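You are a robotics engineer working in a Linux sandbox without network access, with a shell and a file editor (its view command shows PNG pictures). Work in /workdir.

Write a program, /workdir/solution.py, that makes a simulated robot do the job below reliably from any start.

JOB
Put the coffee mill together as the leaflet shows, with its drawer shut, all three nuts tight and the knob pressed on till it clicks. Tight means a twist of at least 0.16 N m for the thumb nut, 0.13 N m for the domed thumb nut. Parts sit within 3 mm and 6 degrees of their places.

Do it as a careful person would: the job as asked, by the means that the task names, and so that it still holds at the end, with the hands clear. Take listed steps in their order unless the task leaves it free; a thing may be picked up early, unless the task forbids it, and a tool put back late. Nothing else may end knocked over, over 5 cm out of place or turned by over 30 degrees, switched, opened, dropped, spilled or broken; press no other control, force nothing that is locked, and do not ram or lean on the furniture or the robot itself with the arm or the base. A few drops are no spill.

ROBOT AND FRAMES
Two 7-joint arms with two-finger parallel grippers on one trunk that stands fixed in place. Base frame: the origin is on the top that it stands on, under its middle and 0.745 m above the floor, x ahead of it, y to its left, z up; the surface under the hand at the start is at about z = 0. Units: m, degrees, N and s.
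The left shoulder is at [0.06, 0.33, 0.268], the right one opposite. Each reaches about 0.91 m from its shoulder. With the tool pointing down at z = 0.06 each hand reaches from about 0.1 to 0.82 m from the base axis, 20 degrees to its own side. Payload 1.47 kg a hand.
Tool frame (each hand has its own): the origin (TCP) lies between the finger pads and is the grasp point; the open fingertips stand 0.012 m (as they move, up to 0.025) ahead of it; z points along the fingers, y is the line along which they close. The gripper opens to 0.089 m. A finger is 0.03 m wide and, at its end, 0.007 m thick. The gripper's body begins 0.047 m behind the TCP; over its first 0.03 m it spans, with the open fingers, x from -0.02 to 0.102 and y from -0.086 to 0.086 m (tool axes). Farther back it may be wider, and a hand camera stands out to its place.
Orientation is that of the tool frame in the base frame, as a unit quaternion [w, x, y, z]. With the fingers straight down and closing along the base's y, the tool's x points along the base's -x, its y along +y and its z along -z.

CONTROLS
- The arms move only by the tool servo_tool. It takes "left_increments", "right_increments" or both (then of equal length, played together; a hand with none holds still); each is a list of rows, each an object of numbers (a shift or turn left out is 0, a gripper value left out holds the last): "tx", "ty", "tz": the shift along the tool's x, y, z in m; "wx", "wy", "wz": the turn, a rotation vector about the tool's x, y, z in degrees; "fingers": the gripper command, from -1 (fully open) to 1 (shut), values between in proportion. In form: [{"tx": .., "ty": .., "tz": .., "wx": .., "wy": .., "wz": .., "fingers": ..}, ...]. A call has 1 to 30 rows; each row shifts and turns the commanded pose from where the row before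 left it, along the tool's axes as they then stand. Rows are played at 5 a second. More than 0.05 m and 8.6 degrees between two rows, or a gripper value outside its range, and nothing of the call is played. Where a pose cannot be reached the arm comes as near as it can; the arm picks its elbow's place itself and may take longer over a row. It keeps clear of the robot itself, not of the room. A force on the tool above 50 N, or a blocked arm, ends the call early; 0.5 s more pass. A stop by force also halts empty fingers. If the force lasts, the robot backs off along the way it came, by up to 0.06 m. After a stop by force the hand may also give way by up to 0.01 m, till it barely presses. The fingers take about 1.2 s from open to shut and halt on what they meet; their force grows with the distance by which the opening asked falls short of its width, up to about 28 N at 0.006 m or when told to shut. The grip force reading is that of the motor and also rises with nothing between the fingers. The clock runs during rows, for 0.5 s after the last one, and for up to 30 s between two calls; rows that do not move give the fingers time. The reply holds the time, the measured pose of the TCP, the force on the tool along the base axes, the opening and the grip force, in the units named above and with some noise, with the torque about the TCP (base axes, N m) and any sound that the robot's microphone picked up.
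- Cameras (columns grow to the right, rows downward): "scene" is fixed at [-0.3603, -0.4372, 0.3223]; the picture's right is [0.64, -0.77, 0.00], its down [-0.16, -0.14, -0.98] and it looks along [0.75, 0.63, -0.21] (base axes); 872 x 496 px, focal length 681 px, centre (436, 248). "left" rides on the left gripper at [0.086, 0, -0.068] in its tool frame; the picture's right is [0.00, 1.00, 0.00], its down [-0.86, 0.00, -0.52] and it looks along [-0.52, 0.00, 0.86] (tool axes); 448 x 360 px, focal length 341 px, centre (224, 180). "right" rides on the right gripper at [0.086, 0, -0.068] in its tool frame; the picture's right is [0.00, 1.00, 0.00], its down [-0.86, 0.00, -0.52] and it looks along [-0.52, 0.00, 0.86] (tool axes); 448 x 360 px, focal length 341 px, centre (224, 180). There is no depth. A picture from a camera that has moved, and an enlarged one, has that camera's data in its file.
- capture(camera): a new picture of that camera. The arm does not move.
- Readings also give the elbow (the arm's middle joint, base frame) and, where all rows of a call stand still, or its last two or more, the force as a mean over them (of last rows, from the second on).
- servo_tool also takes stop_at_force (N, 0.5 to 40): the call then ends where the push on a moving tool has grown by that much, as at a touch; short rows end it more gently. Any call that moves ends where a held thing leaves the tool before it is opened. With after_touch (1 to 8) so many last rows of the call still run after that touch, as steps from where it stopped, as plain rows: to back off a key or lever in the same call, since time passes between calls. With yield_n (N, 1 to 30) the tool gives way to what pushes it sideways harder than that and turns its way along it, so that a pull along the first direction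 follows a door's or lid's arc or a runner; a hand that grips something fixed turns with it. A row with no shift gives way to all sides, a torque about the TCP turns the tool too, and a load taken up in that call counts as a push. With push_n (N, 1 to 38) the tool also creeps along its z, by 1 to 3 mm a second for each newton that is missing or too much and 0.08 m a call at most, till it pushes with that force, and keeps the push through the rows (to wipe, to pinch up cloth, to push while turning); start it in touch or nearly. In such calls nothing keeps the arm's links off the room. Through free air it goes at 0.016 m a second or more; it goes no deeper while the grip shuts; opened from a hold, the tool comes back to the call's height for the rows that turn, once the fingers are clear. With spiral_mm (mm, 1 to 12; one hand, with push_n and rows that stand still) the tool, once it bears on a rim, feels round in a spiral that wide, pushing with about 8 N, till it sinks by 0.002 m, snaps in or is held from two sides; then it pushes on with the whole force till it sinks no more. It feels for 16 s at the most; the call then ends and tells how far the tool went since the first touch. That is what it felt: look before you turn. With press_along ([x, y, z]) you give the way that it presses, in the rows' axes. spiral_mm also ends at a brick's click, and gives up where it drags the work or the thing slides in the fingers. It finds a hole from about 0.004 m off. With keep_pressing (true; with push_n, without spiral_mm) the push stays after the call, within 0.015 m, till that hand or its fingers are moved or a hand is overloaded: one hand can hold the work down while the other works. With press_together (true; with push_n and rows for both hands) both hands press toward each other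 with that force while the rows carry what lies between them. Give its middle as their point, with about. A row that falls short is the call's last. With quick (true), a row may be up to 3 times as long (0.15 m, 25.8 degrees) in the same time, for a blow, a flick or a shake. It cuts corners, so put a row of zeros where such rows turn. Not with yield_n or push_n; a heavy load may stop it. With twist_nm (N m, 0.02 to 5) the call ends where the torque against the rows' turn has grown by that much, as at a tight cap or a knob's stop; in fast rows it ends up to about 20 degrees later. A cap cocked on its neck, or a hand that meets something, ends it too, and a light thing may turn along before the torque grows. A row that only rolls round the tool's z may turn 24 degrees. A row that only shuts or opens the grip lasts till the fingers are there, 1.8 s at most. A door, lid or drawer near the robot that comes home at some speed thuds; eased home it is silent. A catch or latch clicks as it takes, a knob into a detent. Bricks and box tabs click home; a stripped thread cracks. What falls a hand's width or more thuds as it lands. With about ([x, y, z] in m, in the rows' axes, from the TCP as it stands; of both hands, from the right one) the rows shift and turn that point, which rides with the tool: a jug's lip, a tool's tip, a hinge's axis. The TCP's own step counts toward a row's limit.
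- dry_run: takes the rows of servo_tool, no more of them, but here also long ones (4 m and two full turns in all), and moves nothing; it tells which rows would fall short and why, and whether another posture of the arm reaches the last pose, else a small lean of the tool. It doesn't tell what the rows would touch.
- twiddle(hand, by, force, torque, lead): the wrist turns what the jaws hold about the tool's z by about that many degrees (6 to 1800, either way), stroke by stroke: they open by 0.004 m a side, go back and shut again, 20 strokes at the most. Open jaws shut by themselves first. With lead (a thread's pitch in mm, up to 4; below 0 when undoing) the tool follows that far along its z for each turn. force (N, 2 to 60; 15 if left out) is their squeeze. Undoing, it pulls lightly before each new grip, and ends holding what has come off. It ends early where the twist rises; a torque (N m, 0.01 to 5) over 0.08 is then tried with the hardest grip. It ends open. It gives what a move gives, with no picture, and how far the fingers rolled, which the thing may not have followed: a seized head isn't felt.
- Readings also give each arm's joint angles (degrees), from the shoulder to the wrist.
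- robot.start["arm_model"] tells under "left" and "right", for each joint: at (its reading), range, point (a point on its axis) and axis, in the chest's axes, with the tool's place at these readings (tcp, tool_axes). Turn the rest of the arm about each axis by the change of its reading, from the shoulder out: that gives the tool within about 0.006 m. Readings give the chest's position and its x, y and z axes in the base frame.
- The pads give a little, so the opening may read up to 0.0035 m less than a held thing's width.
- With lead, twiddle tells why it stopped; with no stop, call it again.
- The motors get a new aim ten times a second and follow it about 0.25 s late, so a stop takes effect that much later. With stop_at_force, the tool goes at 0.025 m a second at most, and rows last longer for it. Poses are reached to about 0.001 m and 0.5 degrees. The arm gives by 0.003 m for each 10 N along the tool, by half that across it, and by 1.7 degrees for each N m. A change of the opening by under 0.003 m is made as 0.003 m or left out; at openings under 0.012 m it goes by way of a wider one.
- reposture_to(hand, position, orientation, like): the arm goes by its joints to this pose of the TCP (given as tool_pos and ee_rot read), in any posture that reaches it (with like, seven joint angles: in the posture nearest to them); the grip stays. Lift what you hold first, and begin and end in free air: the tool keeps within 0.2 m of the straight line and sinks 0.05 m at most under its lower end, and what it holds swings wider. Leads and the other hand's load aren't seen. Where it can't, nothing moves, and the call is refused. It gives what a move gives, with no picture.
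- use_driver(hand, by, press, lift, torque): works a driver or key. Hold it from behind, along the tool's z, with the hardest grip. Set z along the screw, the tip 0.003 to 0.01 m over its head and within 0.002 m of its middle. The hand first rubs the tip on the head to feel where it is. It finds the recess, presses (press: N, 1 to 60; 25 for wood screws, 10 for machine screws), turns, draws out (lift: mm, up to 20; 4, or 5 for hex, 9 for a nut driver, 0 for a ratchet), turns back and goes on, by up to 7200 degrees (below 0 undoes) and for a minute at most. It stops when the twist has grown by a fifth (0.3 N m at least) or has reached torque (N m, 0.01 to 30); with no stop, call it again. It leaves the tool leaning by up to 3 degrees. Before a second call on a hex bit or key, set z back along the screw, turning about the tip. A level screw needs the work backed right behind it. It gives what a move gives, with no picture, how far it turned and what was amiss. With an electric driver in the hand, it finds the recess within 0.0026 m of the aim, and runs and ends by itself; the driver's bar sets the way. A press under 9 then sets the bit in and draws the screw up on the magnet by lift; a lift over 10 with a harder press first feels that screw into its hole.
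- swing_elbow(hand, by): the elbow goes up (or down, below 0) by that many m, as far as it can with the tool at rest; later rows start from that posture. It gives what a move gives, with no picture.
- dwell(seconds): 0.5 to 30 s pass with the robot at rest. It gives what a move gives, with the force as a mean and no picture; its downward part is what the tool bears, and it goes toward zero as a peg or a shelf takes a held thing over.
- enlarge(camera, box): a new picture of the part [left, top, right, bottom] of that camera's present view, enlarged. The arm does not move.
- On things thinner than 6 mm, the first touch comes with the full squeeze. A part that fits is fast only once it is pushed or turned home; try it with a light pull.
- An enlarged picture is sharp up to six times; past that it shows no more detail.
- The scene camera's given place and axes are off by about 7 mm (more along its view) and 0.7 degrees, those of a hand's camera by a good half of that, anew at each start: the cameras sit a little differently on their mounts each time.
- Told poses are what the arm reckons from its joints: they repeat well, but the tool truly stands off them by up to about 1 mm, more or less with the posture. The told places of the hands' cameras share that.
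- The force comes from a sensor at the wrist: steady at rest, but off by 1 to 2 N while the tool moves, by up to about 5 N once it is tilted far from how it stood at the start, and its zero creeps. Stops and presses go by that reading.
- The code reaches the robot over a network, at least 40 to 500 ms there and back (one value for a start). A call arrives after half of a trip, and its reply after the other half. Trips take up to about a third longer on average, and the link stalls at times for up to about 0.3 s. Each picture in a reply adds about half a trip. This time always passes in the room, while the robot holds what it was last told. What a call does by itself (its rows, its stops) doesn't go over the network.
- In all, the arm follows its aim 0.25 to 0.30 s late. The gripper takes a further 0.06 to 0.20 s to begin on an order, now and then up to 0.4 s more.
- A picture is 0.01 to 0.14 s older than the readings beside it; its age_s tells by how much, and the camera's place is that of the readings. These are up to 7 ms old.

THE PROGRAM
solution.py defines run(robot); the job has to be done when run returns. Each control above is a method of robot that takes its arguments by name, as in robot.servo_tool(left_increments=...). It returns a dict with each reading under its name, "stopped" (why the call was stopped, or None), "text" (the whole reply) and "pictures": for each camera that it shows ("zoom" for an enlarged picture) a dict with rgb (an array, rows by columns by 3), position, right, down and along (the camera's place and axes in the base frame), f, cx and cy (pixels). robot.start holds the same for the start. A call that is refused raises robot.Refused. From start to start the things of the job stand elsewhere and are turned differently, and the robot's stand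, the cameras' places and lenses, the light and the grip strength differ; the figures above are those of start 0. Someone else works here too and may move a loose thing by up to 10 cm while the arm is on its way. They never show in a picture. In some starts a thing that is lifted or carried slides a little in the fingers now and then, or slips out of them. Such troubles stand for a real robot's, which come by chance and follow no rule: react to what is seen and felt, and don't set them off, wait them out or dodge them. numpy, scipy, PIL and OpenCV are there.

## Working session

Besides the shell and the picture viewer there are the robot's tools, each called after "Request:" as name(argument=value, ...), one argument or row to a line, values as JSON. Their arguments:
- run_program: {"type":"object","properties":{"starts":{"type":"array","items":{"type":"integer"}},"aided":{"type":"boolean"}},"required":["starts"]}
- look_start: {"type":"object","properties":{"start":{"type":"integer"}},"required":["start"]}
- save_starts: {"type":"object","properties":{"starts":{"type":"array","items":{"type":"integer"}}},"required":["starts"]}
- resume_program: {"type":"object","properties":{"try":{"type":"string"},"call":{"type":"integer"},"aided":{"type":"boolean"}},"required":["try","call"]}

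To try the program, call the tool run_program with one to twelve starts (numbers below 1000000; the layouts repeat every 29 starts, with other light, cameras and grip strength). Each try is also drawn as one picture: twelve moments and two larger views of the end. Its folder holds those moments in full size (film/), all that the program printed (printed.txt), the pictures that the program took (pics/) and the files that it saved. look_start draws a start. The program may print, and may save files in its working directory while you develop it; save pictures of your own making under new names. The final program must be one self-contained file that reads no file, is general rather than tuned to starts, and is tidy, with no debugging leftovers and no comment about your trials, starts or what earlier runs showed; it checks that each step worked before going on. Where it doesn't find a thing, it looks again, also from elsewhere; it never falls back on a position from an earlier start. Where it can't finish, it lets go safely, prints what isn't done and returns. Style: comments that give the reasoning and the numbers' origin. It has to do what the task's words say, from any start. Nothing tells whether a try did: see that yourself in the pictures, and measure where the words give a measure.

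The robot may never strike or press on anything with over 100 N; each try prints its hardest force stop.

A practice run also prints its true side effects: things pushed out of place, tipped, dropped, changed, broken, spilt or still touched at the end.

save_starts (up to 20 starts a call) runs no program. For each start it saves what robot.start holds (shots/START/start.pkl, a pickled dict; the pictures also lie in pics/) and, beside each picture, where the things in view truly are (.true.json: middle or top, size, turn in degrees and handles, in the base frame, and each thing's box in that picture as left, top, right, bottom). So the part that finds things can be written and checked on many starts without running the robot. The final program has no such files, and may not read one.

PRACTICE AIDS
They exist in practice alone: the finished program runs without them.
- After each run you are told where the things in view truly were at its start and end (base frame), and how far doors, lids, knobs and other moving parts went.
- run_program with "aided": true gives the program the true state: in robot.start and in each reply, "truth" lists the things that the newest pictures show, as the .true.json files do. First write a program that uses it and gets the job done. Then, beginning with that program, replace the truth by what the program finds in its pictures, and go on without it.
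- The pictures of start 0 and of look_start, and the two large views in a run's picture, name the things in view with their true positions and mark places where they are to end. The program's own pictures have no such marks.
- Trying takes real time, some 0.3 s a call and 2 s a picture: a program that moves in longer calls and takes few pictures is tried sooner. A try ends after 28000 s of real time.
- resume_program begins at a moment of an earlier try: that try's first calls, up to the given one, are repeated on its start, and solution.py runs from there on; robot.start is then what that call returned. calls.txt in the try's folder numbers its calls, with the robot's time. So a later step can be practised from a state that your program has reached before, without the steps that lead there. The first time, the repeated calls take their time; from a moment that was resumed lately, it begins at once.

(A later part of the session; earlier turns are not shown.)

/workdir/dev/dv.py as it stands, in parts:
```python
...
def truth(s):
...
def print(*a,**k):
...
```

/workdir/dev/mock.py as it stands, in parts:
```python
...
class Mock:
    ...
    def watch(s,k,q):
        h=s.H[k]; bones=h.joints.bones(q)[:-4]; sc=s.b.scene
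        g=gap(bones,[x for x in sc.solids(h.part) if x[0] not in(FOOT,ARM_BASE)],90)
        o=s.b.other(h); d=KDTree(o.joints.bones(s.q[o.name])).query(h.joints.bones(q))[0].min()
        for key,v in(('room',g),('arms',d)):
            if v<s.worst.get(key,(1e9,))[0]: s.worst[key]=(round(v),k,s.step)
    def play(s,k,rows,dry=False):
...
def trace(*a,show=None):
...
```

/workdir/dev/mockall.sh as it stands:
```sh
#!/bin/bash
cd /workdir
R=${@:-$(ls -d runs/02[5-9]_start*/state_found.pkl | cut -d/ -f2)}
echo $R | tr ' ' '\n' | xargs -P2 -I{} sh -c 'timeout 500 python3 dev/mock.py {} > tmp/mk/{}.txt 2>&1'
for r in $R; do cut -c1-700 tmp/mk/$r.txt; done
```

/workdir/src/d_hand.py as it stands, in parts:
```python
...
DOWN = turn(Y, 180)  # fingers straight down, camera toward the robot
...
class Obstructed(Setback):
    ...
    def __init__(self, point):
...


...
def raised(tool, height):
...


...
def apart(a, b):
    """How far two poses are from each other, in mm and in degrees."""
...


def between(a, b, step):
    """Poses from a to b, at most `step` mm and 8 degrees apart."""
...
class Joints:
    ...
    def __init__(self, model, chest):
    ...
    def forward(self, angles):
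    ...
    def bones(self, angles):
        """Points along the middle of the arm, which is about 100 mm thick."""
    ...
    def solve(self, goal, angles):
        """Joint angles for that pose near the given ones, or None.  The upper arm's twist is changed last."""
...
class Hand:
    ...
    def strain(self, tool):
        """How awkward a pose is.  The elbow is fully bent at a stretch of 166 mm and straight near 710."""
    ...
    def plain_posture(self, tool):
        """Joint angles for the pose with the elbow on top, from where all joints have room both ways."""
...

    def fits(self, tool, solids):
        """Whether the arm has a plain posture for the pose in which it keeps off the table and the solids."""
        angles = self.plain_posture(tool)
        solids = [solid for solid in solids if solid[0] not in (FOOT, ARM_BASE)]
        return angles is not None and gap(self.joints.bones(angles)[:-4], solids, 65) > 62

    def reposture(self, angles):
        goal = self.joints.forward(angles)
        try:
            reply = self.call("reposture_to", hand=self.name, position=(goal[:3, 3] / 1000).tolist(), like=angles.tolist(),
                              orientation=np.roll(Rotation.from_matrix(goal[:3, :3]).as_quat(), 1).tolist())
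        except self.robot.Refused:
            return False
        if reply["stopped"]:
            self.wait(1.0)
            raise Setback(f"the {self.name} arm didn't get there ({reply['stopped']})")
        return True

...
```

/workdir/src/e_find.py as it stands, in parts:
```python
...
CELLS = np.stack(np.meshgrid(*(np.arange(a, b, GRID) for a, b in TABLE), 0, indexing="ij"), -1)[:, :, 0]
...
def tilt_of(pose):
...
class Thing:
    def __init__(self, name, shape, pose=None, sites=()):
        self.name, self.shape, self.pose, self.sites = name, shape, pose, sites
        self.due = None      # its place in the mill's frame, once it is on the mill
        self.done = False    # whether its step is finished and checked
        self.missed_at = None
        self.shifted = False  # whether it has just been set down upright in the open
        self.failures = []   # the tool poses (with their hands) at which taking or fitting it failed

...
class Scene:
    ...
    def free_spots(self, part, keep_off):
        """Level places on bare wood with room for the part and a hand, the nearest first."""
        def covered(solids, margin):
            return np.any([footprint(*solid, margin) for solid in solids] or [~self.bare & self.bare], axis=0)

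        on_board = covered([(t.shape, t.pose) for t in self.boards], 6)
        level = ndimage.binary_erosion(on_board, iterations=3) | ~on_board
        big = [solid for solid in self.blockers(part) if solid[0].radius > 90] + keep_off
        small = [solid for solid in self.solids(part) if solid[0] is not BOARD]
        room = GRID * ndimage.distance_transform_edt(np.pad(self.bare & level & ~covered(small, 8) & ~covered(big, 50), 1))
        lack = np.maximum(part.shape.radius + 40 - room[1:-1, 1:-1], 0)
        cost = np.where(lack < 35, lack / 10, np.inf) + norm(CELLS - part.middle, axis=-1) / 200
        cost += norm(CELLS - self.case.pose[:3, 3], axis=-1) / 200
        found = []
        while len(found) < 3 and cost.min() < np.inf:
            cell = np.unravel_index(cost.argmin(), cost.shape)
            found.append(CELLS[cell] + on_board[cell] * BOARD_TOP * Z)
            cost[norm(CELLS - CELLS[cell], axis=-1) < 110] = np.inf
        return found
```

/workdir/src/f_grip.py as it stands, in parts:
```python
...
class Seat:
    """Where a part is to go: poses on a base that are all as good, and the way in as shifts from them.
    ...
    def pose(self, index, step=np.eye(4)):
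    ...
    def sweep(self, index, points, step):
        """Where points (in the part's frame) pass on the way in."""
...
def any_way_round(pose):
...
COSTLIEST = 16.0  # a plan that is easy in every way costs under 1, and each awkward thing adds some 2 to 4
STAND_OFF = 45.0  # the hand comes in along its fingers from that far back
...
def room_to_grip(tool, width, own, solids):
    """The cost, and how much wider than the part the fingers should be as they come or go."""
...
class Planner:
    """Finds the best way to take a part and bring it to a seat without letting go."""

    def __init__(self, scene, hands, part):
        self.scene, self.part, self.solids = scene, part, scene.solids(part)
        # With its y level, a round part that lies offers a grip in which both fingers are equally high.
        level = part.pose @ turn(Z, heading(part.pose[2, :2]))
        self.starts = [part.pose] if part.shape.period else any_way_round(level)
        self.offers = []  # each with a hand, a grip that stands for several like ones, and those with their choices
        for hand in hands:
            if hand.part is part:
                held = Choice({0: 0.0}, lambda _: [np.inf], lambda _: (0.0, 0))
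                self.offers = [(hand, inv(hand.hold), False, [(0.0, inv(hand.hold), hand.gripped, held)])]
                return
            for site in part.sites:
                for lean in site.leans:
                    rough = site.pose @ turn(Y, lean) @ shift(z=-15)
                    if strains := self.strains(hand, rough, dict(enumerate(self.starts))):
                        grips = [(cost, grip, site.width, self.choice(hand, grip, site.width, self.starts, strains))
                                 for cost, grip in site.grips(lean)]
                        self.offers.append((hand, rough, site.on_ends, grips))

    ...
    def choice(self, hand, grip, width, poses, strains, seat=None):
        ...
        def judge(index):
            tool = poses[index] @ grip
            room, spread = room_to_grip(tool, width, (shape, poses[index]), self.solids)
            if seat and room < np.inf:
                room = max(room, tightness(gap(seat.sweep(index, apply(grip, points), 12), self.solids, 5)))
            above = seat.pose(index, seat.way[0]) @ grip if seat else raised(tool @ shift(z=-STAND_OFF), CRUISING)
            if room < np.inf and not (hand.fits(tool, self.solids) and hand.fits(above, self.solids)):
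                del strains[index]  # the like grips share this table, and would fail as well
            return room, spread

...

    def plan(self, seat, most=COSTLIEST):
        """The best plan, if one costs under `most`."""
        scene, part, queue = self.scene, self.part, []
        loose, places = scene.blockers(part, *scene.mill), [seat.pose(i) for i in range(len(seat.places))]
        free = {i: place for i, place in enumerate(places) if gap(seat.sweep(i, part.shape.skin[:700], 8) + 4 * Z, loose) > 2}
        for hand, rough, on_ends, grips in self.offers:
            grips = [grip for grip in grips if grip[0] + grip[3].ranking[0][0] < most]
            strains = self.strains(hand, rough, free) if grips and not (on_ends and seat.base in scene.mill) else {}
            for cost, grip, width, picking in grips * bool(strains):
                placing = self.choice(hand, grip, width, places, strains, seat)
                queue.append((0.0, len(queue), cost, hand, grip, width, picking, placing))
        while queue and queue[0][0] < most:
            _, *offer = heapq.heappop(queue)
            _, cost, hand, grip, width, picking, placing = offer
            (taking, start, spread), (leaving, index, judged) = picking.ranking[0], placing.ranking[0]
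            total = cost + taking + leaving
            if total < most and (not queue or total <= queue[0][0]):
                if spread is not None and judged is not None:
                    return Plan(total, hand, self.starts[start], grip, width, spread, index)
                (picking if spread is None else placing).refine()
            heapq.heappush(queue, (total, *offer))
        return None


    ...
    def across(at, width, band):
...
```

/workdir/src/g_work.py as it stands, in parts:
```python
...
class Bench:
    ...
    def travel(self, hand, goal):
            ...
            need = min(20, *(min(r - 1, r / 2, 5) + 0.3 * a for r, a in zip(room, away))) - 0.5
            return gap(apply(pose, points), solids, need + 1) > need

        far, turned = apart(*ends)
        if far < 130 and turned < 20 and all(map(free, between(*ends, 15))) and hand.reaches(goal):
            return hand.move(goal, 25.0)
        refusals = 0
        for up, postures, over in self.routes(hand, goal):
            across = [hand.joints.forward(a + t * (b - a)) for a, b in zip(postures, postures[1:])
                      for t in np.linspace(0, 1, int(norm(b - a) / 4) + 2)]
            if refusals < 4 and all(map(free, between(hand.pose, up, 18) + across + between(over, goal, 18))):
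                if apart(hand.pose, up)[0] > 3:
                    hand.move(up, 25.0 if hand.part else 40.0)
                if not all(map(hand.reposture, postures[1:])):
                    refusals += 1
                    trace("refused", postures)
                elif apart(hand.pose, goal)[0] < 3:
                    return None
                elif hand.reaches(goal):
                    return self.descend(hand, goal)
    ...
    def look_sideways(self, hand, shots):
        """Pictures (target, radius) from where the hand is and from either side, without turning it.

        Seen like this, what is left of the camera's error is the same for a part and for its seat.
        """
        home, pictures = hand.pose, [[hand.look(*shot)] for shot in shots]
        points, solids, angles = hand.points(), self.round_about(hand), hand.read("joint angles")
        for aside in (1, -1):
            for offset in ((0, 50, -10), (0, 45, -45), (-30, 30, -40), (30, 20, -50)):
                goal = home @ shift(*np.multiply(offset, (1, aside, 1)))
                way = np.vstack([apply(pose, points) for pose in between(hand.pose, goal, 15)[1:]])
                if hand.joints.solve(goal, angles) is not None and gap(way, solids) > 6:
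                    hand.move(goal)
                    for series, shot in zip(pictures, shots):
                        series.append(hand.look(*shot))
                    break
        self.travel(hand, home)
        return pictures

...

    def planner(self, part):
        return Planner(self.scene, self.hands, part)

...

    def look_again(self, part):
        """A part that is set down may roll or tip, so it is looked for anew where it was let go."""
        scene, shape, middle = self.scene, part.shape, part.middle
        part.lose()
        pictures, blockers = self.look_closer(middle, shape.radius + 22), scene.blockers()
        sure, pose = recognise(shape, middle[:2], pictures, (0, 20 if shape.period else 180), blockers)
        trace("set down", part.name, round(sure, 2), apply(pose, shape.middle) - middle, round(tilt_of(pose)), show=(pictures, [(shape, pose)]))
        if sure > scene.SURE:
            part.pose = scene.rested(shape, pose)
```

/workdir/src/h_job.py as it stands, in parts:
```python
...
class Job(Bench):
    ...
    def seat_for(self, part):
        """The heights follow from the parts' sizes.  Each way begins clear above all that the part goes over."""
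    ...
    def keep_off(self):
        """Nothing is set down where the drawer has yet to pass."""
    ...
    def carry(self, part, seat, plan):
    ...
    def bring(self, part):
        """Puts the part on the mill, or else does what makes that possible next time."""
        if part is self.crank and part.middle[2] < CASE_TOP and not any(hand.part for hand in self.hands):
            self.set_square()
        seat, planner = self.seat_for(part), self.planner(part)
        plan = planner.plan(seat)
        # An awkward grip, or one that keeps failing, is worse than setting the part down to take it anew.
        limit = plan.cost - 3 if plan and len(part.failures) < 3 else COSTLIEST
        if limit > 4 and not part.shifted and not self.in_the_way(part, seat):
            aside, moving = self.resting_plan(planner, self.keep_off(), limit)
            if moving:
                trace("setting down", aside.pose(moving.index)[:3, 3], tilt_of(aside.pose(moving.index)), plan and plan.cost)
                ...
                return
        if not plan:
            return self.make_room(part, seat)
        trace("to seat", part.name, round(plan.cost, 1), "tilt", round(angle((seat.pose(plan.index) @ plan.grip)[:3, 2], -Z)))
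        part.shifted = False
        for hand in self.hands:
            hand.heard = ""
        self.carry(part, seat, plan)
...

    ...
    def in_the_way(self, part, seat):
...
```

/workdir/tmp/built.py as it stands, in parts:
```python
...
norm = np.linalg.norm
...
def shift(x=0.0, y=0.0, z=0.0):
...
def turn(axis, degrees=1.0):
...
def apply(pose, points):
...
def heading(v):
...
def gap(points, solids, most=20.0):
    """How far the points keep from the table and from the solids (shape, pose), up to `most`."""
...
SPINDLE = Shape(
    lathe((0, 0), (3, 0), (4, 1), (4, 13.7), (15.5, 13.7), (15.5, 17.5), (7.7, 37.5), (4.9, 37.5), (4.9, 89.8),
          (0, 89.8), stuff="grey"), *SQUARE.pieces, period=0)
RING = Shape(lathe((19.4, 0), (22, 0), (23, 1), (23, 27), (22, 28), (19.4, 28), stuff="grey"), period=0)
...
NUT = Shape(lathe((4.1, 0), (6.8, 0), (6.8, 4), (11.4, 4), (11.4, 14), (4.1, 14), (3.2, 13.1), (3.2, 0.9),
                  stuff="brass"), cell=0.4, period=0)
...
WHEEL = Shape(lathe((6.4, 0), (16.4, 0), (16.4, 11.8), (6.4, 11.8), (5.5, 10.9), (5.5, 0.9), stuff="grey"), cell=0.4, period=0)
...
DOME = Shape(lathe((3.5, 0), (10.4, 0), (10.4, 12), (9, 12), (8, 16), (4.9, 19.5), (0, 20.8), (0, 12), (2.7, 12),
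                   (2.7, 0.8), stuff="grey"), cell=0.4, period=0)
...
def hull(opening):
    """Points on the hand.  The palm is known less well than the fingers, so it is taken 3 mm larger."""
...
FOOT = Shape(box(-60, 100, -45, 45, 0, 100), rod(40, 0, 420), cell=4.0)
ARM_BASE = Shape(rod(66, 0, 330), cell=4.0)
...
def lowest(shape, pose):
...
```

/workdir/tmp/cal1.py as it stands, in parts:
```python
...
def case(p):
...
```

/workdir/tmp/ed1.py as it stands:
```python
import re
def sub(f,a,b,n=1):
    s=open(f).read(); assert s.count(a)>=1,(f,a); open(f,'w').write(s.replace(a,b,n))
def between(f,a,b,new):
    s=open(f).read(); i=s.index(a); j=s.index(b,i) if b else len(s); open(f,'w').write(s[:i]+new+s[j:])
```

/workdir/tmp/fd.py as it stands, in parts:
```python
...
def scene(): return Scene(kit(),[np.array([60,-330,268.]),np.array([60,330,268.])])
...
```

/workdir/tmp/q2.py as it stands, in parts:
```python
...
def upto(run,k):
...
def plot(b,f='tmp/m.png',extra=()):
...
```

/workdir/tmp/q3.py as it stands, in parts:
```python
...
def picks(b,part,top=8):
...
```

```bash
cd /workdir && python3 - <<'E'
import sys; sys.path.insert(0,'tmp')
from ed1 import *
f='src/f_grip.py'
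sub(f,'''            above = seat.pose(index, seat.way[0]) @ grip if seat else raised(tool @ shift(z=-STAND_OFF), CRUISING)
            if room < np.inf and not (hand.fits(tool, self.solids) and hand.fits(above, self.solids)):
''','''            back = tool @ shift(z=-STAND_OFF)
            above = seat.pose(index, seat.way[0]) @ grip if seat else raised(back, CRUISING)
            if room < np.inf and not all(hand.fits(pose, self.solids) for pose in (tool, back, above)):
''')
sub('src/e_find.py','while len(found) < 3 and','while len(found) < 6 and')
sub('src/e_find.py','cost[norm(CELLS - CELLS[cell], axis=-1) < 110] = np.inf','cost[norm(CELLS - CELLS[cell], axis=-1) < 90] = np.inf')
E
timeout 578 dev/mockall.sh 028_start27 027_start2 027_start6 027_start9 025_start0 025_start1 027_start10 027_start12 028_start18 028_start21 028_start14 027_start13 027_start11 028_start23 028_start19 028_start26 | cut -c1-420
```

```text
028_start27
   [11s] to seat burr ring 3.2 tilt 30 | plan burr ring left 3.2 tilt 30
   [8s] setting down [362. 301.  30.] 105.0 None | plan thumb nut left 6.4 tilt 22 | to seat thumb nut 3.8 tilt 30 | plan thumb nut left 3.8 tilt 60
   [3s] to seat domed nut 2.1 tilt 0 | plan domed nut right 2.1 tilt 0 | holding 2.0 left 18.5
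   -> done calls 496 cpu 45 {'room': (84, 'left', 'half lid'), 'arms': (203, 'right', 'crank')}
027_start2
   [9s] to seat burr ring 3.2 tilt 30 | plan burr ring left 3.2 tilt 30
   [8s] setting down [ 298. -323.   20.] 105.0 None | plan thumb nut right 8.8 tilt 37 | to seat thumb nut 3.7 tilt 30 | plan thumb nut left 3.7 tilt 60
   [11s] setting down [ 272. -183.   28.] 105.0 None | plan domed nut left 2.4 tilt 9 | to seat domed nut 5.9 tilt 30 | plan domed nut right 5.9 tilt 60 | holding 2.1 right 18.5
   -> done calls 518 cpu 53 {'room': (51, 'left', 'thumb nut'), 'arms': (179, 'left', 'crank')}
027_start6
   [12s] to seat burr ring 3.2 tilt 30 | plan burr ring left 3.2 tilt 30
   [5s] nudge knob [-19.  72.   0.] 0.4 20.0 | to seat knob 3.5 tilt 45 | plan knob right 3.5 tilt 45
   -> done calls 473 cpu 49 {'room': (90, 'right', 'start'), 'arms': (187, 'right', 'crank')}
027_start9
   [14s] to seat burr ring 3.2 tilt 30 | plan burr ring left 3.2 tilt 30
   [2s] to seat domed nut 2.1 tilt 0 | plan domed nut right 2.1 tilt 0 | holding 2.1 right 18.5
   [5s] setting down [ 293. -149.   24.] 90.0 None | plan knob left 1.7 tilt 30 | to seat knob 3.3 tilt 60 | plan knob right 3.3 tilt 30
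   -> done calls 505 cpu 50 {'room': (90, 'left', 'start'), 'arms': (184, 'left', 'bridge bar')}
025_start0
   [8s] to seat drawer 5.9 tilt 15 | plan drawer left 5.9 tilt 15
   [4s] setting down [558.   2.  15.] 90.0 None | plan spindle left 2.3 tilt 15 | to seat spindle 2.9 tilt 45 | plan spindle right 2.9 tilt 45
   [9s] to seat half lid 1.4 tilt 0 | plan half lid right 1.4 tilt 0
   [22s] setting down [315. 422.  34.] 105.0 None | plan notched wheel left 6.6 tilt 31 | setting down [315. 417.  19.] 15.0 None | plan notched wheel left 2.8 tilt 15 | to seat notched wheel 2.3 tilt 0 | plan notched wheel left 2.3 tilt 0
   [3s] to seat domed nut 2.6 tilt 0 | plan domed nut left 2.6 tilt 3 | holding 2.2 right 18.5
   [2s] to seat knob 6.7 tilt 75 | plan knob left 6.7 tilt 21
   -> done calls 534 cpu 68 {'room': (90, 'right', 'start'), 'arms': (184, 'left', 'domed nut')}
025_start1
   [12s] setting down [222. 499.   0.] 0.0 None | plan drawer left 2.0 tilt 30 | to seat drawer 2.0 tilt 15 | plan drawer left 2.0 tilt 15
   [14s] to seat burr ring 3.2 tilt 30 | plan burr ring left 3.2 tilt 30
   [4s] to seat domed nut 2.6 tilt 0 | plan domed nut right 2.6 tilt 0 | holding 2.2 right 18.5
   -> done calls 497 cpu 56 {'room': (90, 'right', 'start'), 'arms': (196, 'left', 'notched wheel')}
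027_start10
   [10s] to seat drawer 5.9 tilt 15 | plan drawer left 5.9 tilt 15
   [5s] to seat domed nut 2.1 tilt 0 | plan domed nut left 2.1 tilt 0 | holding 2.1 right 18.5
   -> done calls 471 cpu 49 {'room': (90, 'right', 'start'), 'arms': (196, 'left', 'crank')}
027_start12
   LEFT setting down [ 258. -223.    0.] 0.0 None | plan drawer left 0.4 tilt 15 | nudge drawer [ 43. -12.   0.] 1.0 40.0 | setting down [ 254. -215.    0.] 0.0 None | plan drawer right 0.3 tilt 15 | nudge drawer [ 43. -12.   0.] 1.0 40.0 | setting down [ 254. -215.    0.] 0.0 None | plan drawer right 0.3 tilt 15 | nudge drawer [ 43. -12.   0.] 1.0 40.0 | setting down [ 254. -215.    0.] 0.0 None | plan drawer right 
   -> ['drawer', 'spindle', 'burr ring', 'hopper', 'bridge bar', 'thumb nut', 'thumb nut', 'half lid', 'half lid', 'notched wheel', 'crank', 'domed nut', 'knob'] calls 185 cpu 21 {'room': (90, 'right', 'start'), 'arms': (227, 'left', 'start')}
028_start18
   [21s] setting down [186. 563.   0.] 0.0 10.9 | plan drawer left 0.7 tilt 13 | to seat drawer 3.4 tilt 15 | plan drawer left 3.4 tilt 15
   [8s] to seat burr ring 3.2 tilt 30 | plan burr ring left 3.2 tilt 30
   [3s] to seat domed nut 2.2 tilt 0 | plan domed nut right 2.2 tilt 0 | holding 2.2 right 18.5
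   -> done calls 487 cpu 60 {'room': (90, 'right', 'start'), 'arms': (203, 'left', 'crank')}
028_start21
   [10s] setting down [149. 548.   0.] 0.0 None | plan drawer left 1.6 tilt 30 | to seat drawer 0.4 tilt 0 | plan drawer left 0.4 tilt 0
   [14s] to seat burr ring 3.2 tilt 30 | plan burr ring left 3.2 tilt 30
   [3s] to seat domed nut 2.6 tilt 0 | plan domed nut right 2.6 tilt 0 | holding 2.0 right 18.5
   [6s] setting down [243. -97.  24.] 90.0 None | plan knob right 1.7 tilt 30 | to seat knob 3.9 tilt 75 | plan knob right 3.9 tilt 15
   -> done calls 520 cpu 55 {'room': (90, 'right', 'start'), 'arms': (193, 'left', 'thumb nut')}
028_start14
   [11s] to seat burr ring 3.2 tilt 30 | plan burr ring left 3.2 tilt 30
   [4s] to seat domed nut 6.9 tilt 75 | plan domed nut right 6.9 tilt 15 | holding 2.1 right 18.5
   [3s] to seat knob 7.0 tilt 30 | plan knob right 7.0 tilt 61
   -> done calls 479 cpu 43 {'room': (90, 'right', 'start'), 'arms': (203, 'left', 'crank')}
027_start13
   [3s] setting down [276. 488.  15.] 90.0 None | plan spindle left 2.3 tilt 1 | to seat spindle 3.2 tilt 60 | plan spindle left 3.2 tilt 30
   [12s] to seat burr ring 3.2 tilt 30 | plan burr ring left 3.2 tilt 30
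   [5s] to seat domed nut 2.1 tilt 0 | plan domed nut left 2.1 tilt 0 | holding 2.1 right 18.5
   -> done calls 499 cpu 52 {'room': (90, 'left', 'start'), 'arms': (173, 'left', 'thumb nut')}
027_start11
   [8s] to seat drawer 5.9 tilt 15 | plan drawer left 5.9 tilt 15
   [11s] to seat burr ring 3.4 tilt 30 | plan burr ring left 3.4 tilt 30
   [11s] to seat half lid 1.0 tilt 0 | plan half lid right 1.0 tilt 0
   [3s] to seat domed nut 2.8 tilt 30 | plan domed nut right 2.8 tilt 9 | holding 2.1 right 18.5
   [5s] setting down [297. -91.  24.] 90.0 7.2 | plan knob right 1.4 tilt 15 | to seat knob 3.4 tilt 60 | plan knob right 3.4 tilt 30
   -> done calls 499 cpu 59 {'room': (90, 'right', 'start'), 'arms': (203, 'left', 'crank')}
028_start23
   [11s] to seat burr ring 3.4 tilt 30 | plan burr ring left 3.4 tilt 30
   [3s] to seat domed nut 2.1 tilt 0 | plan domed nut right 2.1 tilt 0 | holding 2.1 right 18.5
   [5s] setting down [ 301. -149.   24.] 90.0 None | plan knob right 0.6 tilt 15 | to seat knob 3.3 tilt 60 | plan knob left 3.3 tilt 30
   -> done calls 495 cpu 52 {'room': (90, 'right', 'start'), 'arms': (203, 'left', 'crank')}
028_start19
   [13s] to seat burr ring 3.2 tilt 30 | plan burr ring left 3.2 tilt 30
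   [7s] to seat domed nut 2.1 tilt 0 | plan domed nut left 2.1 tilt 0 | holding 2.1 right 18.5
   -> done calls 467 cpu 56 {'room': (90, 'left', 'start'), 'arms': (203, 'left', 'crank')}
028_start26
   [13s] to seat burr ring 3.2 tilt 30 | plan burr ring left 3.2 tilt 30
   [4s] to seat domed nut 2.1 tilt 0 | plan domed nut right 2.1 tilt 0 | holding 2.1 right 18.5
   -> done calls 486 cpu 55 {'room': (90, 'left', 'start'), 'arms': (196, 'left', 'thumb nut')}
```

```bash
cd /workdir && python3 - <<'E'
import sys; sys.path.insert(0,'tmp')
from ed1 import *
sub('dev/mock.py',"s.worst[key]=(round(v),k,s.step)","s.worst[key]=(round(v),k,s.step)+((q.round().tolist(),[f.name for f in __import__('traceback').extract_stack()[-9:-3]]) if v<65 else ())")
E
(python3 dev/mock.py 027_start2 | tail -1 | cut -c1-500 &
python3 - <<'E'
import sys; sys.path.insert(0,'tmp')
from q3 import *
b=upto('027_start12',0); d=b.drawer; seat=b.seat_for(d); print(b.scene.case.pose[:2,3],heading(b.scene.case.pose[:,0]),d.middle,heading(d.pose[:,0]))
solids=b.scene.solids(d)
for h in b.hands:
  for si,site in enumerate(d.sites):
    for lean in(-30,-15,0,15,30):
        g=site.pose@turn(Y,lean)@shift(z=-15); T=[seat.pose(0,s)@g for s in (*seat.way,np.eye(4))]
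        print(h.name,si,lean,[round(h.strain(t),1) for t in T[::3]],[h.fits(t,solids) for t in T[::3]],[round(gap(apply(t,hull(58)),solids),1) for t in T[::3]],apply(T[0],h.WRIST).round(),T[0][:3,3].round()) if si>3 or si<2 and lean==0 else 0
b=upto('025_start0',9); w=b.scene.parts[9]; print(w.pose,lowest(WHEEL,w.pose)); picks(b,w,4); print([(t['name'],t['centre'],t.get('size')) for t in truth(0) if 'wheel' in t['name']])
E
wait)
```

```text
[292.5  194.01] 2.7290032290597583 [165.8  488.33  28.34] -148.01396110256374
right 0 0 [inf, inf] [False, False] [20.0, np.float64(12.8)] [147. 187. 318.] [147. 187.  71.]
right 1 0 [inf, inf] [False, False] [20.0, np.float64(12.8)] [147. 187. 318.] [147. 187.  71.]
right 4 -30 [inf, inf] [False, False] [20.0, np.float64(-5.7)] [ 41. 182. 283.] [165. 188.  69.]
right 4 -15 [inf, inf] [False, False] [20.0, np.float64(-7.9)] [104. 185. 309.] [168. 188.  71.]
right 4 0 [inf, 0.0] [False, True] [20.0, np.float64(-12.2)] [172. 188. 318.] [172. 188.  71.]
right 4 15 [inf, 0.2] [False, True] [20.0, np.float64(-16.1)] [240. 192. 309.] [176. 188.  71.]
right 4 30 [0.6, 0.7] [True, True] [np.float64(18.2), np.float64(-18.2)] [303. 195. 283.] [180. 189.  69.]
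right 5 -30 [0.6, 0.6] [True, True] [np.float64(-1.2), np.float64(-18.2)] [303. 195. 283.] [180. 189.  69.]
right 5 -15 [inf, 0.1] [False, True] [np.float64(18.7), np.float64(-16.1)] [240. 192. 309.] [176. 188.  71.]
right 5 0 [inf, 0.0] [False, True] [20.0, np.float64(-12.2)] [172. 188. 318.] [172. 188.  71.]
right 5 15 [inf, inf] [False, False] [20.0, np.float64(-7.9)] [104. 185. 309.] [168. 188.  71.]
right 5 30 [inf, inf] [False, False] [20.0, np.float64(-5.7)] [ 41. 182. 283.] [165. 188.  69.]
left 0 0 [inf, inf] [False, False] [20.0, np.float64(12.8)] [147. 187. 318.] [147. 187.  71.]
left 1 0 [inf, inf] [False, False] [20.0, np.float64(12.8)] [147. 187. 318.] [147. 187.  71.]
left 4 -30 [inf, inf] [False, False] [20.0, np.float64(-5.7)] [ 41. 182. 283.] [165. 188.  69.]
left 4 -15 [inf, inf] [False, False] [20.0, np.float64(-7.9)] [104. 185. 309.] [168. 188.  71.]
left 4 0 [inf, 2.6] [False, False] [20.0, np.float64(-12.2)] [172. 188. 318.] [172. 188.  71.]
left 4 15 [2.1, 1.7] [True, True] [20.0, np.float64(-16.1)] [240. 192. 309.] [176. 188.  71.]
left 4 30 [2.2, 2.6] [True, True] [np.float64(18.2), np.float64(-18.2)] [303. 195. 283.] [180. 189.  69.]
left 5 -30 [0.6, 0.6] [True, True] [np.float64(-1.2), np.float64(-18.2)] [303. 195. 283.] [180. 189.  69.]
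left 5 -15 [1.1, 0.1] [True, True] [np.float64(18.7), np.float64(-16.1)] [240. 192. 309.] [176. 188.  71.]
left 5 0 [inf, 1.8] [False, False] [20.0, np.float64(-12.2)] [172. 188. 318.] [172. 188.  71.]
left 5 15 [inf, inf] [False, False] [20.0, np.float64(-7.9)] [104. 185. 309.] [168. 188.  71.]
left 5 30 [inf, inf] [False, False] [20.0, np.float64(-5.7)] [ 41. 182. 283.] [165. 188.  69.]
[[ -1.    -0.03   0.01 282.04]
 [ -0.03   1.     0.01  65.95]
 [ -0.01   0.01  -1.    21.78]
 [  0.     0.     0.     1.  ]] 9.760059783260136
   -> done calls 518 cpu 59 {'room': (51, 'left', 'thumb nut', [51.0, 46.0, 8.0, 123.0, -17.0, -48.0, -3.0], ['pick', 'pick', 'look_sideways', 'move', 'servo', 'call']), 'arms': (179, 'left', 'crank')}Traceback (most recent call last):
  File "<stdin>", line 10, in <module>
  File "/workdir/tmp/q3.py", line 12, in picks
    G=list(site.grips(lean)); hit=collide([st@g for c,g in G],sketch(round(site.width+2)),solids) if G else []
                                  ^^^^^^^
NameError: name 'collide' is not defined
```

```bash
cd /workdir && python3 - <<'E'
import sys; sys.path.insert(0,'tmp')
from ed1 import *
f='src/d_hand.py'
between(f,'    def fits(self','    def reposture(','''    def keeps_off(self, angles, solids):
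        """Whether there are such joint angles, and the arm above the hand then clears the table and the solids."""
        solids = [solid for solid in solids if solid[0] not in (FOOT, ARM_BASE)]
        return angles is not None and gap(self.joints.bones(angles)[:-4], solids, 65) > 62

    def fits(self, tool, solids):
        return self.keeps_off(self.plain_posture(tool), solids)

''')
f='src/g_work.py'
sub(f,"if hand.joints.solve(goal, angles) is not None and gap(way, solids) > 6:","if hand.keeps_off(hand.joints.solve(goal, angles), solids) and gap(way, solids) > 6:")
sub(f,'''            across = [hand.joints.forward(a + t * (b - a)) for a, b in zip(postures, postures[1:])
                      for t in np.linspace(0, 1, int(norm(b - a) / 4) + 2)]
            if refusals < 4 and all(map(free, between(hand.pose, up, 18) + across + between(over, goal, 18))):
''','''            across = np.vstack([np.linspace(a, b, int(norm(b - a) / 4) + 2) for a, b in zip(postures, postures[1:])])
            way = between(hand.pose, up, 18) + list(map(hand.joints.forward, across)) + between(over, goal, 18)
            if refusals < 4 and all(map(free, way)) and all(hand.keeps_off(angles, solids) for angles in across[1:-1]):
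''')
between(f,'    def planner(self','    def look_again(','''    def planner(self, part, pose=None):
        return Planner(self.scene, self.hands, part, part.pose if pose is None else pose)

    def rests(self, part, keep_off):
        """Ways to set the part down, each as its cost, a seat on the table, and the poses that the part settles in.

        Leaning fingers reach the table before a small part does.  Then the part is let go a few mm above
        it and up to 15 degrees askew, which is far from the 39 or more at which a squat one would tip over.
        """
        def at(spot, pose, drop=0.0):
            return shift(spot + (drop - lowest(shape, pose)) * Z - apply(pose, shape.middle) * [1, 1, 0]) @ pose

        def handy(place):
            # To stand the part up, a hand has to come leaning halfway over from its top.
            leaning = shift(place[:3, 3]) @ turn(Z, heading(place[:, 2])) @ turn(Y, min(45, tilt_of(place)))
            return min(hand.strain(leaning @ turn(Z, spin) @ DOWN) for hand in self.hands for spin in (0, 180)) < 1.6

        shape, table, spots_free = part.shape, Thing("table", None, np.eye(4)), self.scene.free_spots(part, keep_off)
        upright = [] if shape is SPINDLE else [np.eye(4)]
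        sideways = [turn(axis, 90) for axis in ((Y, -Y, X, -X) if shape.period else (Y,))]
        manners = [(0.0, [0])] + [(drop, [0, -15, 15]) for drop in (5.0, 10.0) if shape in (NUT, DOME, WHEEL, RING)]
        for attitudes in (upright, sideways):
            ways = itertools.product(spots_free, any_way_round(np.eye(4)), attitudes)
            ways = [(spot, spin, pose) for spot, spin, pose in ways if handy(at(spot, spin @ pose))]
            for drop, skews in manners:
                places = [at(spot, spin @ turn(Y, skew) @ pose, drop) for spot, spin, pose in ways for skew in skews]
                seat = Seat(table, places, [(0, 0, 35), (0, 0, 6)], beyond=0.0 if drop else 4.0)
                yield drop / 3, seat, [at(spot, spin @ pose) for spot, spin, pose in ways for _ in skews]

    def resting_plan(self, planner, keep_off, most=COSTLIEST, goal=None):
        """The best seat on the table with its plan.  If the part is to go on to a goal, that has to be possible too.

        Failing that, it will do if the part then lies much nearer to upright.
        """
        part, best, second_best = planner.part, (None, None), (None, None)
        for extra, seat, settled in self.rests(part, keep_off):
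            tried = []
            while len(tried) < 6:
                fresh = [i for i, pose in enumerate(settled) if all(apart(pose, old) > (30, 0) or apart(pose, old)[1] > 40 for old in tried)]
                plan = planner.plan(seat, most - extra, fresh)
                if not plan:
                    break
                tried.append(settled[plan.index])
                onward = self.planner(part, tried[-1]).plan(goal, most) if goal else plan
                if onward:
                    best, most = (seat, plan), max(plan.cost + extra, onward.cost) - 0.7
                elif not second_best[0] and tilt_of(tried[-1]) < tilt_of(part.pose) - 40:
                    second_best = seat, plan
                if most < 4:
                    return best
        return best if best[0] or most < COSTLIEST else second_best

''')
f='src/f_grip.py'
sub(f,'''    def __init__(self, scene, hands, part):
        self.scene''','''    def __init__(self, scene, hands, part, pose):
        self.scene''')
sub(f,'''        level = part.pose @ turn(Z, heading(part.pose[2, :2]))
        self.starts = [part.pose] if part.shape.period else any_way_round(level)
''','''        self.starts = [pose] if part.shape.period else any_way_round(pose @ turn(Z, heading(pose[2, :2])))
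''')
sub(f,"            if hand.part is part:\n                held","            if hand.part is part and pose is part.pose:\n                held")
sub(f,'''    def plan(self, seat, most=COSTLIEST):
        """The best plan, if one costs under `most`."""
''','''    def plan(self, seat, most=COSTLIEST, indices=None):
        """The best plan, if one costs under `most`, for any of the seat's places or for those listed."""
''')
sub(f,'''        free = {i: place for i, place in enumerate(places) if gap(seat.sweep(i, part.shape.skin[:700], 8) + 4 * Z, loose) > 2}
''','''        free = {i: places[i] for i in (range(len(places)) if indices is None else indices)
                if seat.base not in scene.mill or gap(seat.sweep(i, part.shape.skin[:700], 8) + 4 * Z, loose) > 2}
''')
f='src/h_job.py'
between(f,"        limit = plan.cost - 3 if plan","        if not plan:\n            return self.make_room",'''        limit = plan.cost - 2 if plan and len(part.failures) < 3 else COSTLIEST
        if limit > 4 and not self.in_the_way(part, seat):
            aside, moving = self.resting_plan(planner, self.keep_off(), limit, seat)
            if moving:
                trace("setting down", aside.pose(moving.index)[:3, 3], tilt_of(aside.pose(moving.index)), plan and plan.cost)
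                return self.carry(part, aside, moving)
''')
sub(f,"        part.shifted = False\n        for hand","        for hand")
sub(f,"                part.shifted = False\n","")
sub('src/e_find.py',"        self.shifted = False  # whether it has just been set down upright in the open\n","")
E
python3 dev/lint.py; timeout 570 dev/mockall.sh 027_start12 028_start27 027_start2 027_start9 028_start18 028_start14 027_start13 027_start8 028_start15 025_start1| cut -c1-420
```

```text
2477 lines
027_start12
Timeout (0:04:40)!
Thread 0x00007f7201ed4780 (most recent call first):
  File "/workdir/src/d_hand.py", line 72 in chain
  File "/workdir/src/d_hand.py", line 90 in solve
  File "/workdir/src/d_hand.py", line 188 in plain_posture
  File "/workdir/src/d_hand.py", line 199 in fits
  File "/workdir/src/f_grip.py", line 156 in <genexpr>
  File "/workdir/src/f_grip.py", line 156 in judge
  File "/workdir/src/f_grip.py", line 108 in refine
  File "/workdir/src/f_grip.py", line 182 in plan
  File "/workdir/src/g_work.py", line 470 in resting_plan
  File "/workdir/src/h_job.py", line 103 in bring
  File "/workdir/src/h_job.py", line 474 in fit_part
  File "/workdir/src/h_job.py", line 495 in assemble
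  File "/workdir/dev/mock.py", line 135 in <module>
028_start27
   [12s] to seat burr ring 3.2 tilt 30 | plan burr ring left 3.2 tilt 30
   [8s] setting down [362. 301.  30.] 105.0 None | plan thumb nut left 6.4 tilt 22 | to seat thumb nut 3.8 tilt 30 | plan thumb nut left 3.8 tilt 60
   [3s] to seat domed nut 2.1 tilt 0 | plan domed nut right 2.1 tilt 0 | holding 2.0 left 18.5
   -> done calls 496 cpu 48 {'room': (84, 'left', 'half lid'), 'arms': (203, 'right', 'crank')}
027_start2
   [11s] to seat burr ring 3.2 tilt 30 | plan burr ring left 3.2 tilt 30
   [12s] setting down [ 298. -323.   20.] 105.0 None | plan thumb nut right 8.8 tilt 37 | to seat thumb nut 3.7 tilt 30 | plan thumb nut left 3.7 tilt 60
   [17s] setting down [ 285. -196.   28.] 105.0 None | plan domed nut right 3.0 tilt 27 | to seat domed nut 4.5 tilt 30 | plan domed nut left 4.5 tilt 60 | holding 2.1 right 18.5
   -> done calls 514 cpu 70 {'room': (65, 'left', 'thumb nut', [50.0, 40.0, 8.0, 131.0, -17.0, -50.0, -3.0], ['pick', 'pick', 'look_sideways', 'move', 'servo', 'call']), 'arms': (203, 'left', 'domed nut')}
027_start9
   [16s] to seat burr ring 3.2 tilt 30 | plan burr ring left 3.2 tilt 30
   [3s] to seat domed nut 2.1 tilt 0 | plan domed nut right 2.1 tilt 0 | holding 2.1 right 18.5
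   [6s] setting down [ 293. -149.   24.] 90.0 None | plan knob left 1.7 tilt 30 | to seat knob 3.3 tilt 60 | plan knob right 3.3 tilt 30
   -> done calls 505 cpu 58 {'room': (90, 'left', 'start'), 'arms': (184, 'left', 'bridge bar')}
028_start18
   [31s] setting down [186. 563.   0.] 0.0 10.9 | plan drawer left 0.7 tilt 13 | to seat drawer 3.4 tilt 15 | plan drawer left 3.4 tilt 15
   [9s] to seat burr ring 3.2 tilt 30 | plan burr ring left 3.2 tilt 30
   [3s] to seat domed nut 2.2 tilt 0 | plan domed nut right 2.2 tilt 0 | holding 2.2 right 18.5
   -> done calls 487 cpu 71 {'room': (90, 'right', 'start'), 'arms': (203, 'left', 'crank')}
028_start14
   [12s] to seat burr ring 3.2 tilt 30 | plan burr ring left 3.2 tilt 30
   [11s] setting down [328. 278.  20.] 90.0 6.9 | plan domed nut left 0.4 tilt 0 | to seat domed nut 4.5 tilt 30 | plan domed nut left 4.5 tilt 60 | holding 2.1 right 18.5
   [4s] setting down [ 257. -117.   24.] 90.0 7.0 | plan knob right 1.5 tilt 30 | to seat knob 3.3 tilt 60 | plan knob right 3.3 tilt 30
   -> done calls 519 cpu 54 {'room': (90, 'right', 'start'), 'arms': (203, 'left', 'domed nut')}
027_start13
   [4s] setting down [276. 488.  15.] 90.0 None | plan spindle left 2.3 tilt 1 | to seat spindle 3.2 tilt 60 | plan spindle left 3.2 tilt 30
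   [12s] to seat burr ring 3.2 tilt 30 | plan burr ring left 3.2 tilt 30
   [5s] to seat domed nut 2.1 tilt 0 | plan domed nut left 2.1 tilt 0 | holding 2.1 right 18.5
   -> done calls 499 cpu 50 {'room': (90, 'left', 'start'), 'arms': (173, 'left', 'thumb nut')}
027_start8
   [41s] setting down [233. 547.   0.] 0.0 6.1 | plan drawer left 0.3 tilt 15 | to seat drawer 3.7 tilt 15 | plan drawer left 3.7 tilt 15
   [8s] to seat burr ring 3.2 tilt 30 | plan burr ring left 3.2 tilt 30
   [5s] to seat domed nut 2.1 tilt 0 | plan domed nut left 2.1 tilt 0 | holding 2.1 right 18.5
   [5s] setting down [ 233. -153.   24.] 90.0 None | plan knob right 1.9 tilt 30 | to seat knob 3.9 tilt 75 | plan knob left 3.9 tilt 15
   -> done calls 512 cpu 84 {'room': (90, 'right', 'start'), 'arms': (174, 'left', 'knob')}
028_start15
   [14s] setting down [201. 548.   0.] 0.0 None | plan drawer left 1.3 tilt 30 | to seat drawer 0.1 tilt 0 | plan drawer left 0.1 tilt 0
   [12s] to seat burr ring 3.4 tilt 30 | plan burr ring left 3.4 tilt 30
   [39s] setting down [ 317. -193.   20.] 90.0 None | plan domed nut left 1.3 tilt 0 | to seat domed nut 5.1 tilt 45 | plan domed nut right 5.1 tilt 45 | holding 2.2 right 18.5
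   -> done calls 515 cpu 89 {'room': (88, 'left', 'half lid'), 'arms': (191, 'left', 'crank')}
025_start1
   [17s] setting down [222. 499.   0.] 0.0 None | plan drawer left 2.0 tilt 30 | to seat drawer 2.0 tilt 15 | plan drawer left 2.0 tilt 15
   [14s] to seat burr ring 3.2 tilt 30 | plan burr ring left 3.2 tilt 30
   [3s] to seat domed nut 2.6 tilt 0 | plan domed nut right 2.6 tilt 0 | holding 2.2 right 18.5
   -> done calls 497 cpu 58 {'room': (90, 'right', 'start'), 'arms': (196, 'left', 'notched wheel')}
```

```bash
cd /workdir && sed -i 's/hit=collide(\[st@g for c,g in G\],sketch(round(site.width+2)),solids) if G/hit=gap_bounds([st@g for c,g in G],sketch(round(site.width+2)),solids)<1 if G/' tmp/q3.py && python3 - <<'E'
import sys; sys.path.insert(0,'tmp')
from q3 import *
nm={id(v):k for k,v in vars(dv).items() if isinstance(v,Shape)}
b=upto('027_start12',0); d=b.drawer; seat=b.seat_for(d)
solids=b.scene.solids(d)
print('sweep',[(t.name,round(gap(seat.sweep(0,DRAWER.skin[:700],8)+4*Z,[(t.shape,t.pose)]),1)) for t in b.scene.parts[1:]+b.scene.fixtures+b.scene.boards if gap(seat.sweep(0,DRAWER.skin[:700],8)+54*Z,[(t.shape,shift(z=50)@t.pose)])<20],[o.name for o in b.in_the_way(d,seat)])
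for h in b.hands:
  for si,site in enumerate(d.sites[:4]):
    for lean in(-45,-30,-15,0,15,30,45):
        g=site.pose@turn(Y,lean)@shift(z=-15); T=[seat.pose(0,s)@g for s in (*seat.way,np.eye(4))]
        if h.strain(T[3])==np.inf: continue
        P=seat.sweep(0,apply(g,hull(58)),12)
        print(h.name,si,lean,[round(h.strain(t),1) for t in T[::3]],[h.fits(t,solids) for t in T[::3]+[T[3]@shift(z=-45)]],[(nm[id(s)],round(gap(P+[0,0,50],[(s,shift(z=50)@p)],5),1)) for s,p in solids if gap(P+[0,0,50],[(s,shift(z=50)@p)],5)<5],room_to_grip(T[3],56,(DRAWER,seat.pose(0)),solids))
plot(b)
E
```

```text
sweep [] []
right 0 15 [inf, 0.2] [False, True, True] [('CASE', np.float64(3.5))] (inf, 8)
right 0 30 [inf, 0.7] [False, True, True] [('CASE', np.float64(-6.8))] (inf, 0)
right 0 45 [1.4, 1.8] [True, True, True] [('CASE', np.float64(-17.7))] (inf, 0)
right 1 -45 [1.3, 1.6] [True, True, True] [('CASE', np.float64(-18.4))] (inf, 0)
right 1 -30 [inf, 0.6] [False, True, True] [('CASE', np.float64(-17.0))] (inf, 0)
right 1 -15 [inf, 0.1] [False, True, True] [('CASE', np.float64(-1.3))] (inf, 0)
right 2 15 [inf, 0.2] [False, True, True] [('CASE', np.float64(-5.1))] (inf, 0)
right 2 30 [0.6, 0.7] [True, True, True] [('CASE', np.float64(-13.1))] (inf, 0)
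right 2 45 [1.4, 2.0] [True, True, True] [('CASE', np.float64(-18.3))] (inf, 0)
right 3 -45 [1.3, 1.8] [True, True, True] [('CASE', np.float64(-18.3))] (inf, 0)
right 3 -30 [0.6, 0.6] [True, True, True] [('CASE', np.float64(-16.9))] (inf, 0)
right 3 -15 [inf, 0.1] [False, True, True] [('CASE', np.float64(-5.1))] (inf, 0)
left 0 15 [3.1, 1.6] [False, True, True] [('CASE', np.float64(3.5))] (inf, 8)
left 0 30 [2.0, 2.4] [True, True, True] [('CASE', np.float64(-6.8))] (inf, 0)
left 0 45 [3.1, 3.5] [True, True, True] [('CASE', np.float64(-17.7))] (inf, 0)
left 1 -45 [1.3, 1.3] [True, True, True] [('CASE', np.float64(-18.4))] (inf, 0)
left 1 -30 [0.6, 0.6] [True, True, True] [('CASE', np.float64(-17.0))] (inf, 0)
left 1 -15 [2.4, 0.3] [False, True, True] [('CASE', np.float64(-1.3))] (inf, 0)
left 2 0 [inf, 3.4] [False, False, False] [('CASE', np.float64(2.8))] (np.float64(0.46240000000004794), 14)
left 2 15 [2.6, 1.6] [False, True, True] [('CASE', np.float64(-5.1))] (inf, 0)
left 2 30 [2.0, 2.5] [True, True, True] [('CASE', np.float64(-13.1))] (inf, 0)
left 2 45 [3.2, 3.6] [True, True, True] [('CASE', np.float64(-18.3))] (inf, 0)
left 3 -45 [1.3, 1.3] [True, True, True] [('CASE', np.float64(-18.3))] (inf, 0)
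left 3 -30 [0.6, 0.6] [True, True, True] [('CASE', np.float64(-16.9))] (inf, 0)
left 3 -15 [1.8, 0.2] [False, True, True] [('CASE', np.float64(-5.1))] (inf, 0)
left 3 0 [inf, 2.7] [False, False, False] [('CASE', np.float64(2.8))] (np.float64(0.4624000000000402), 14)
```

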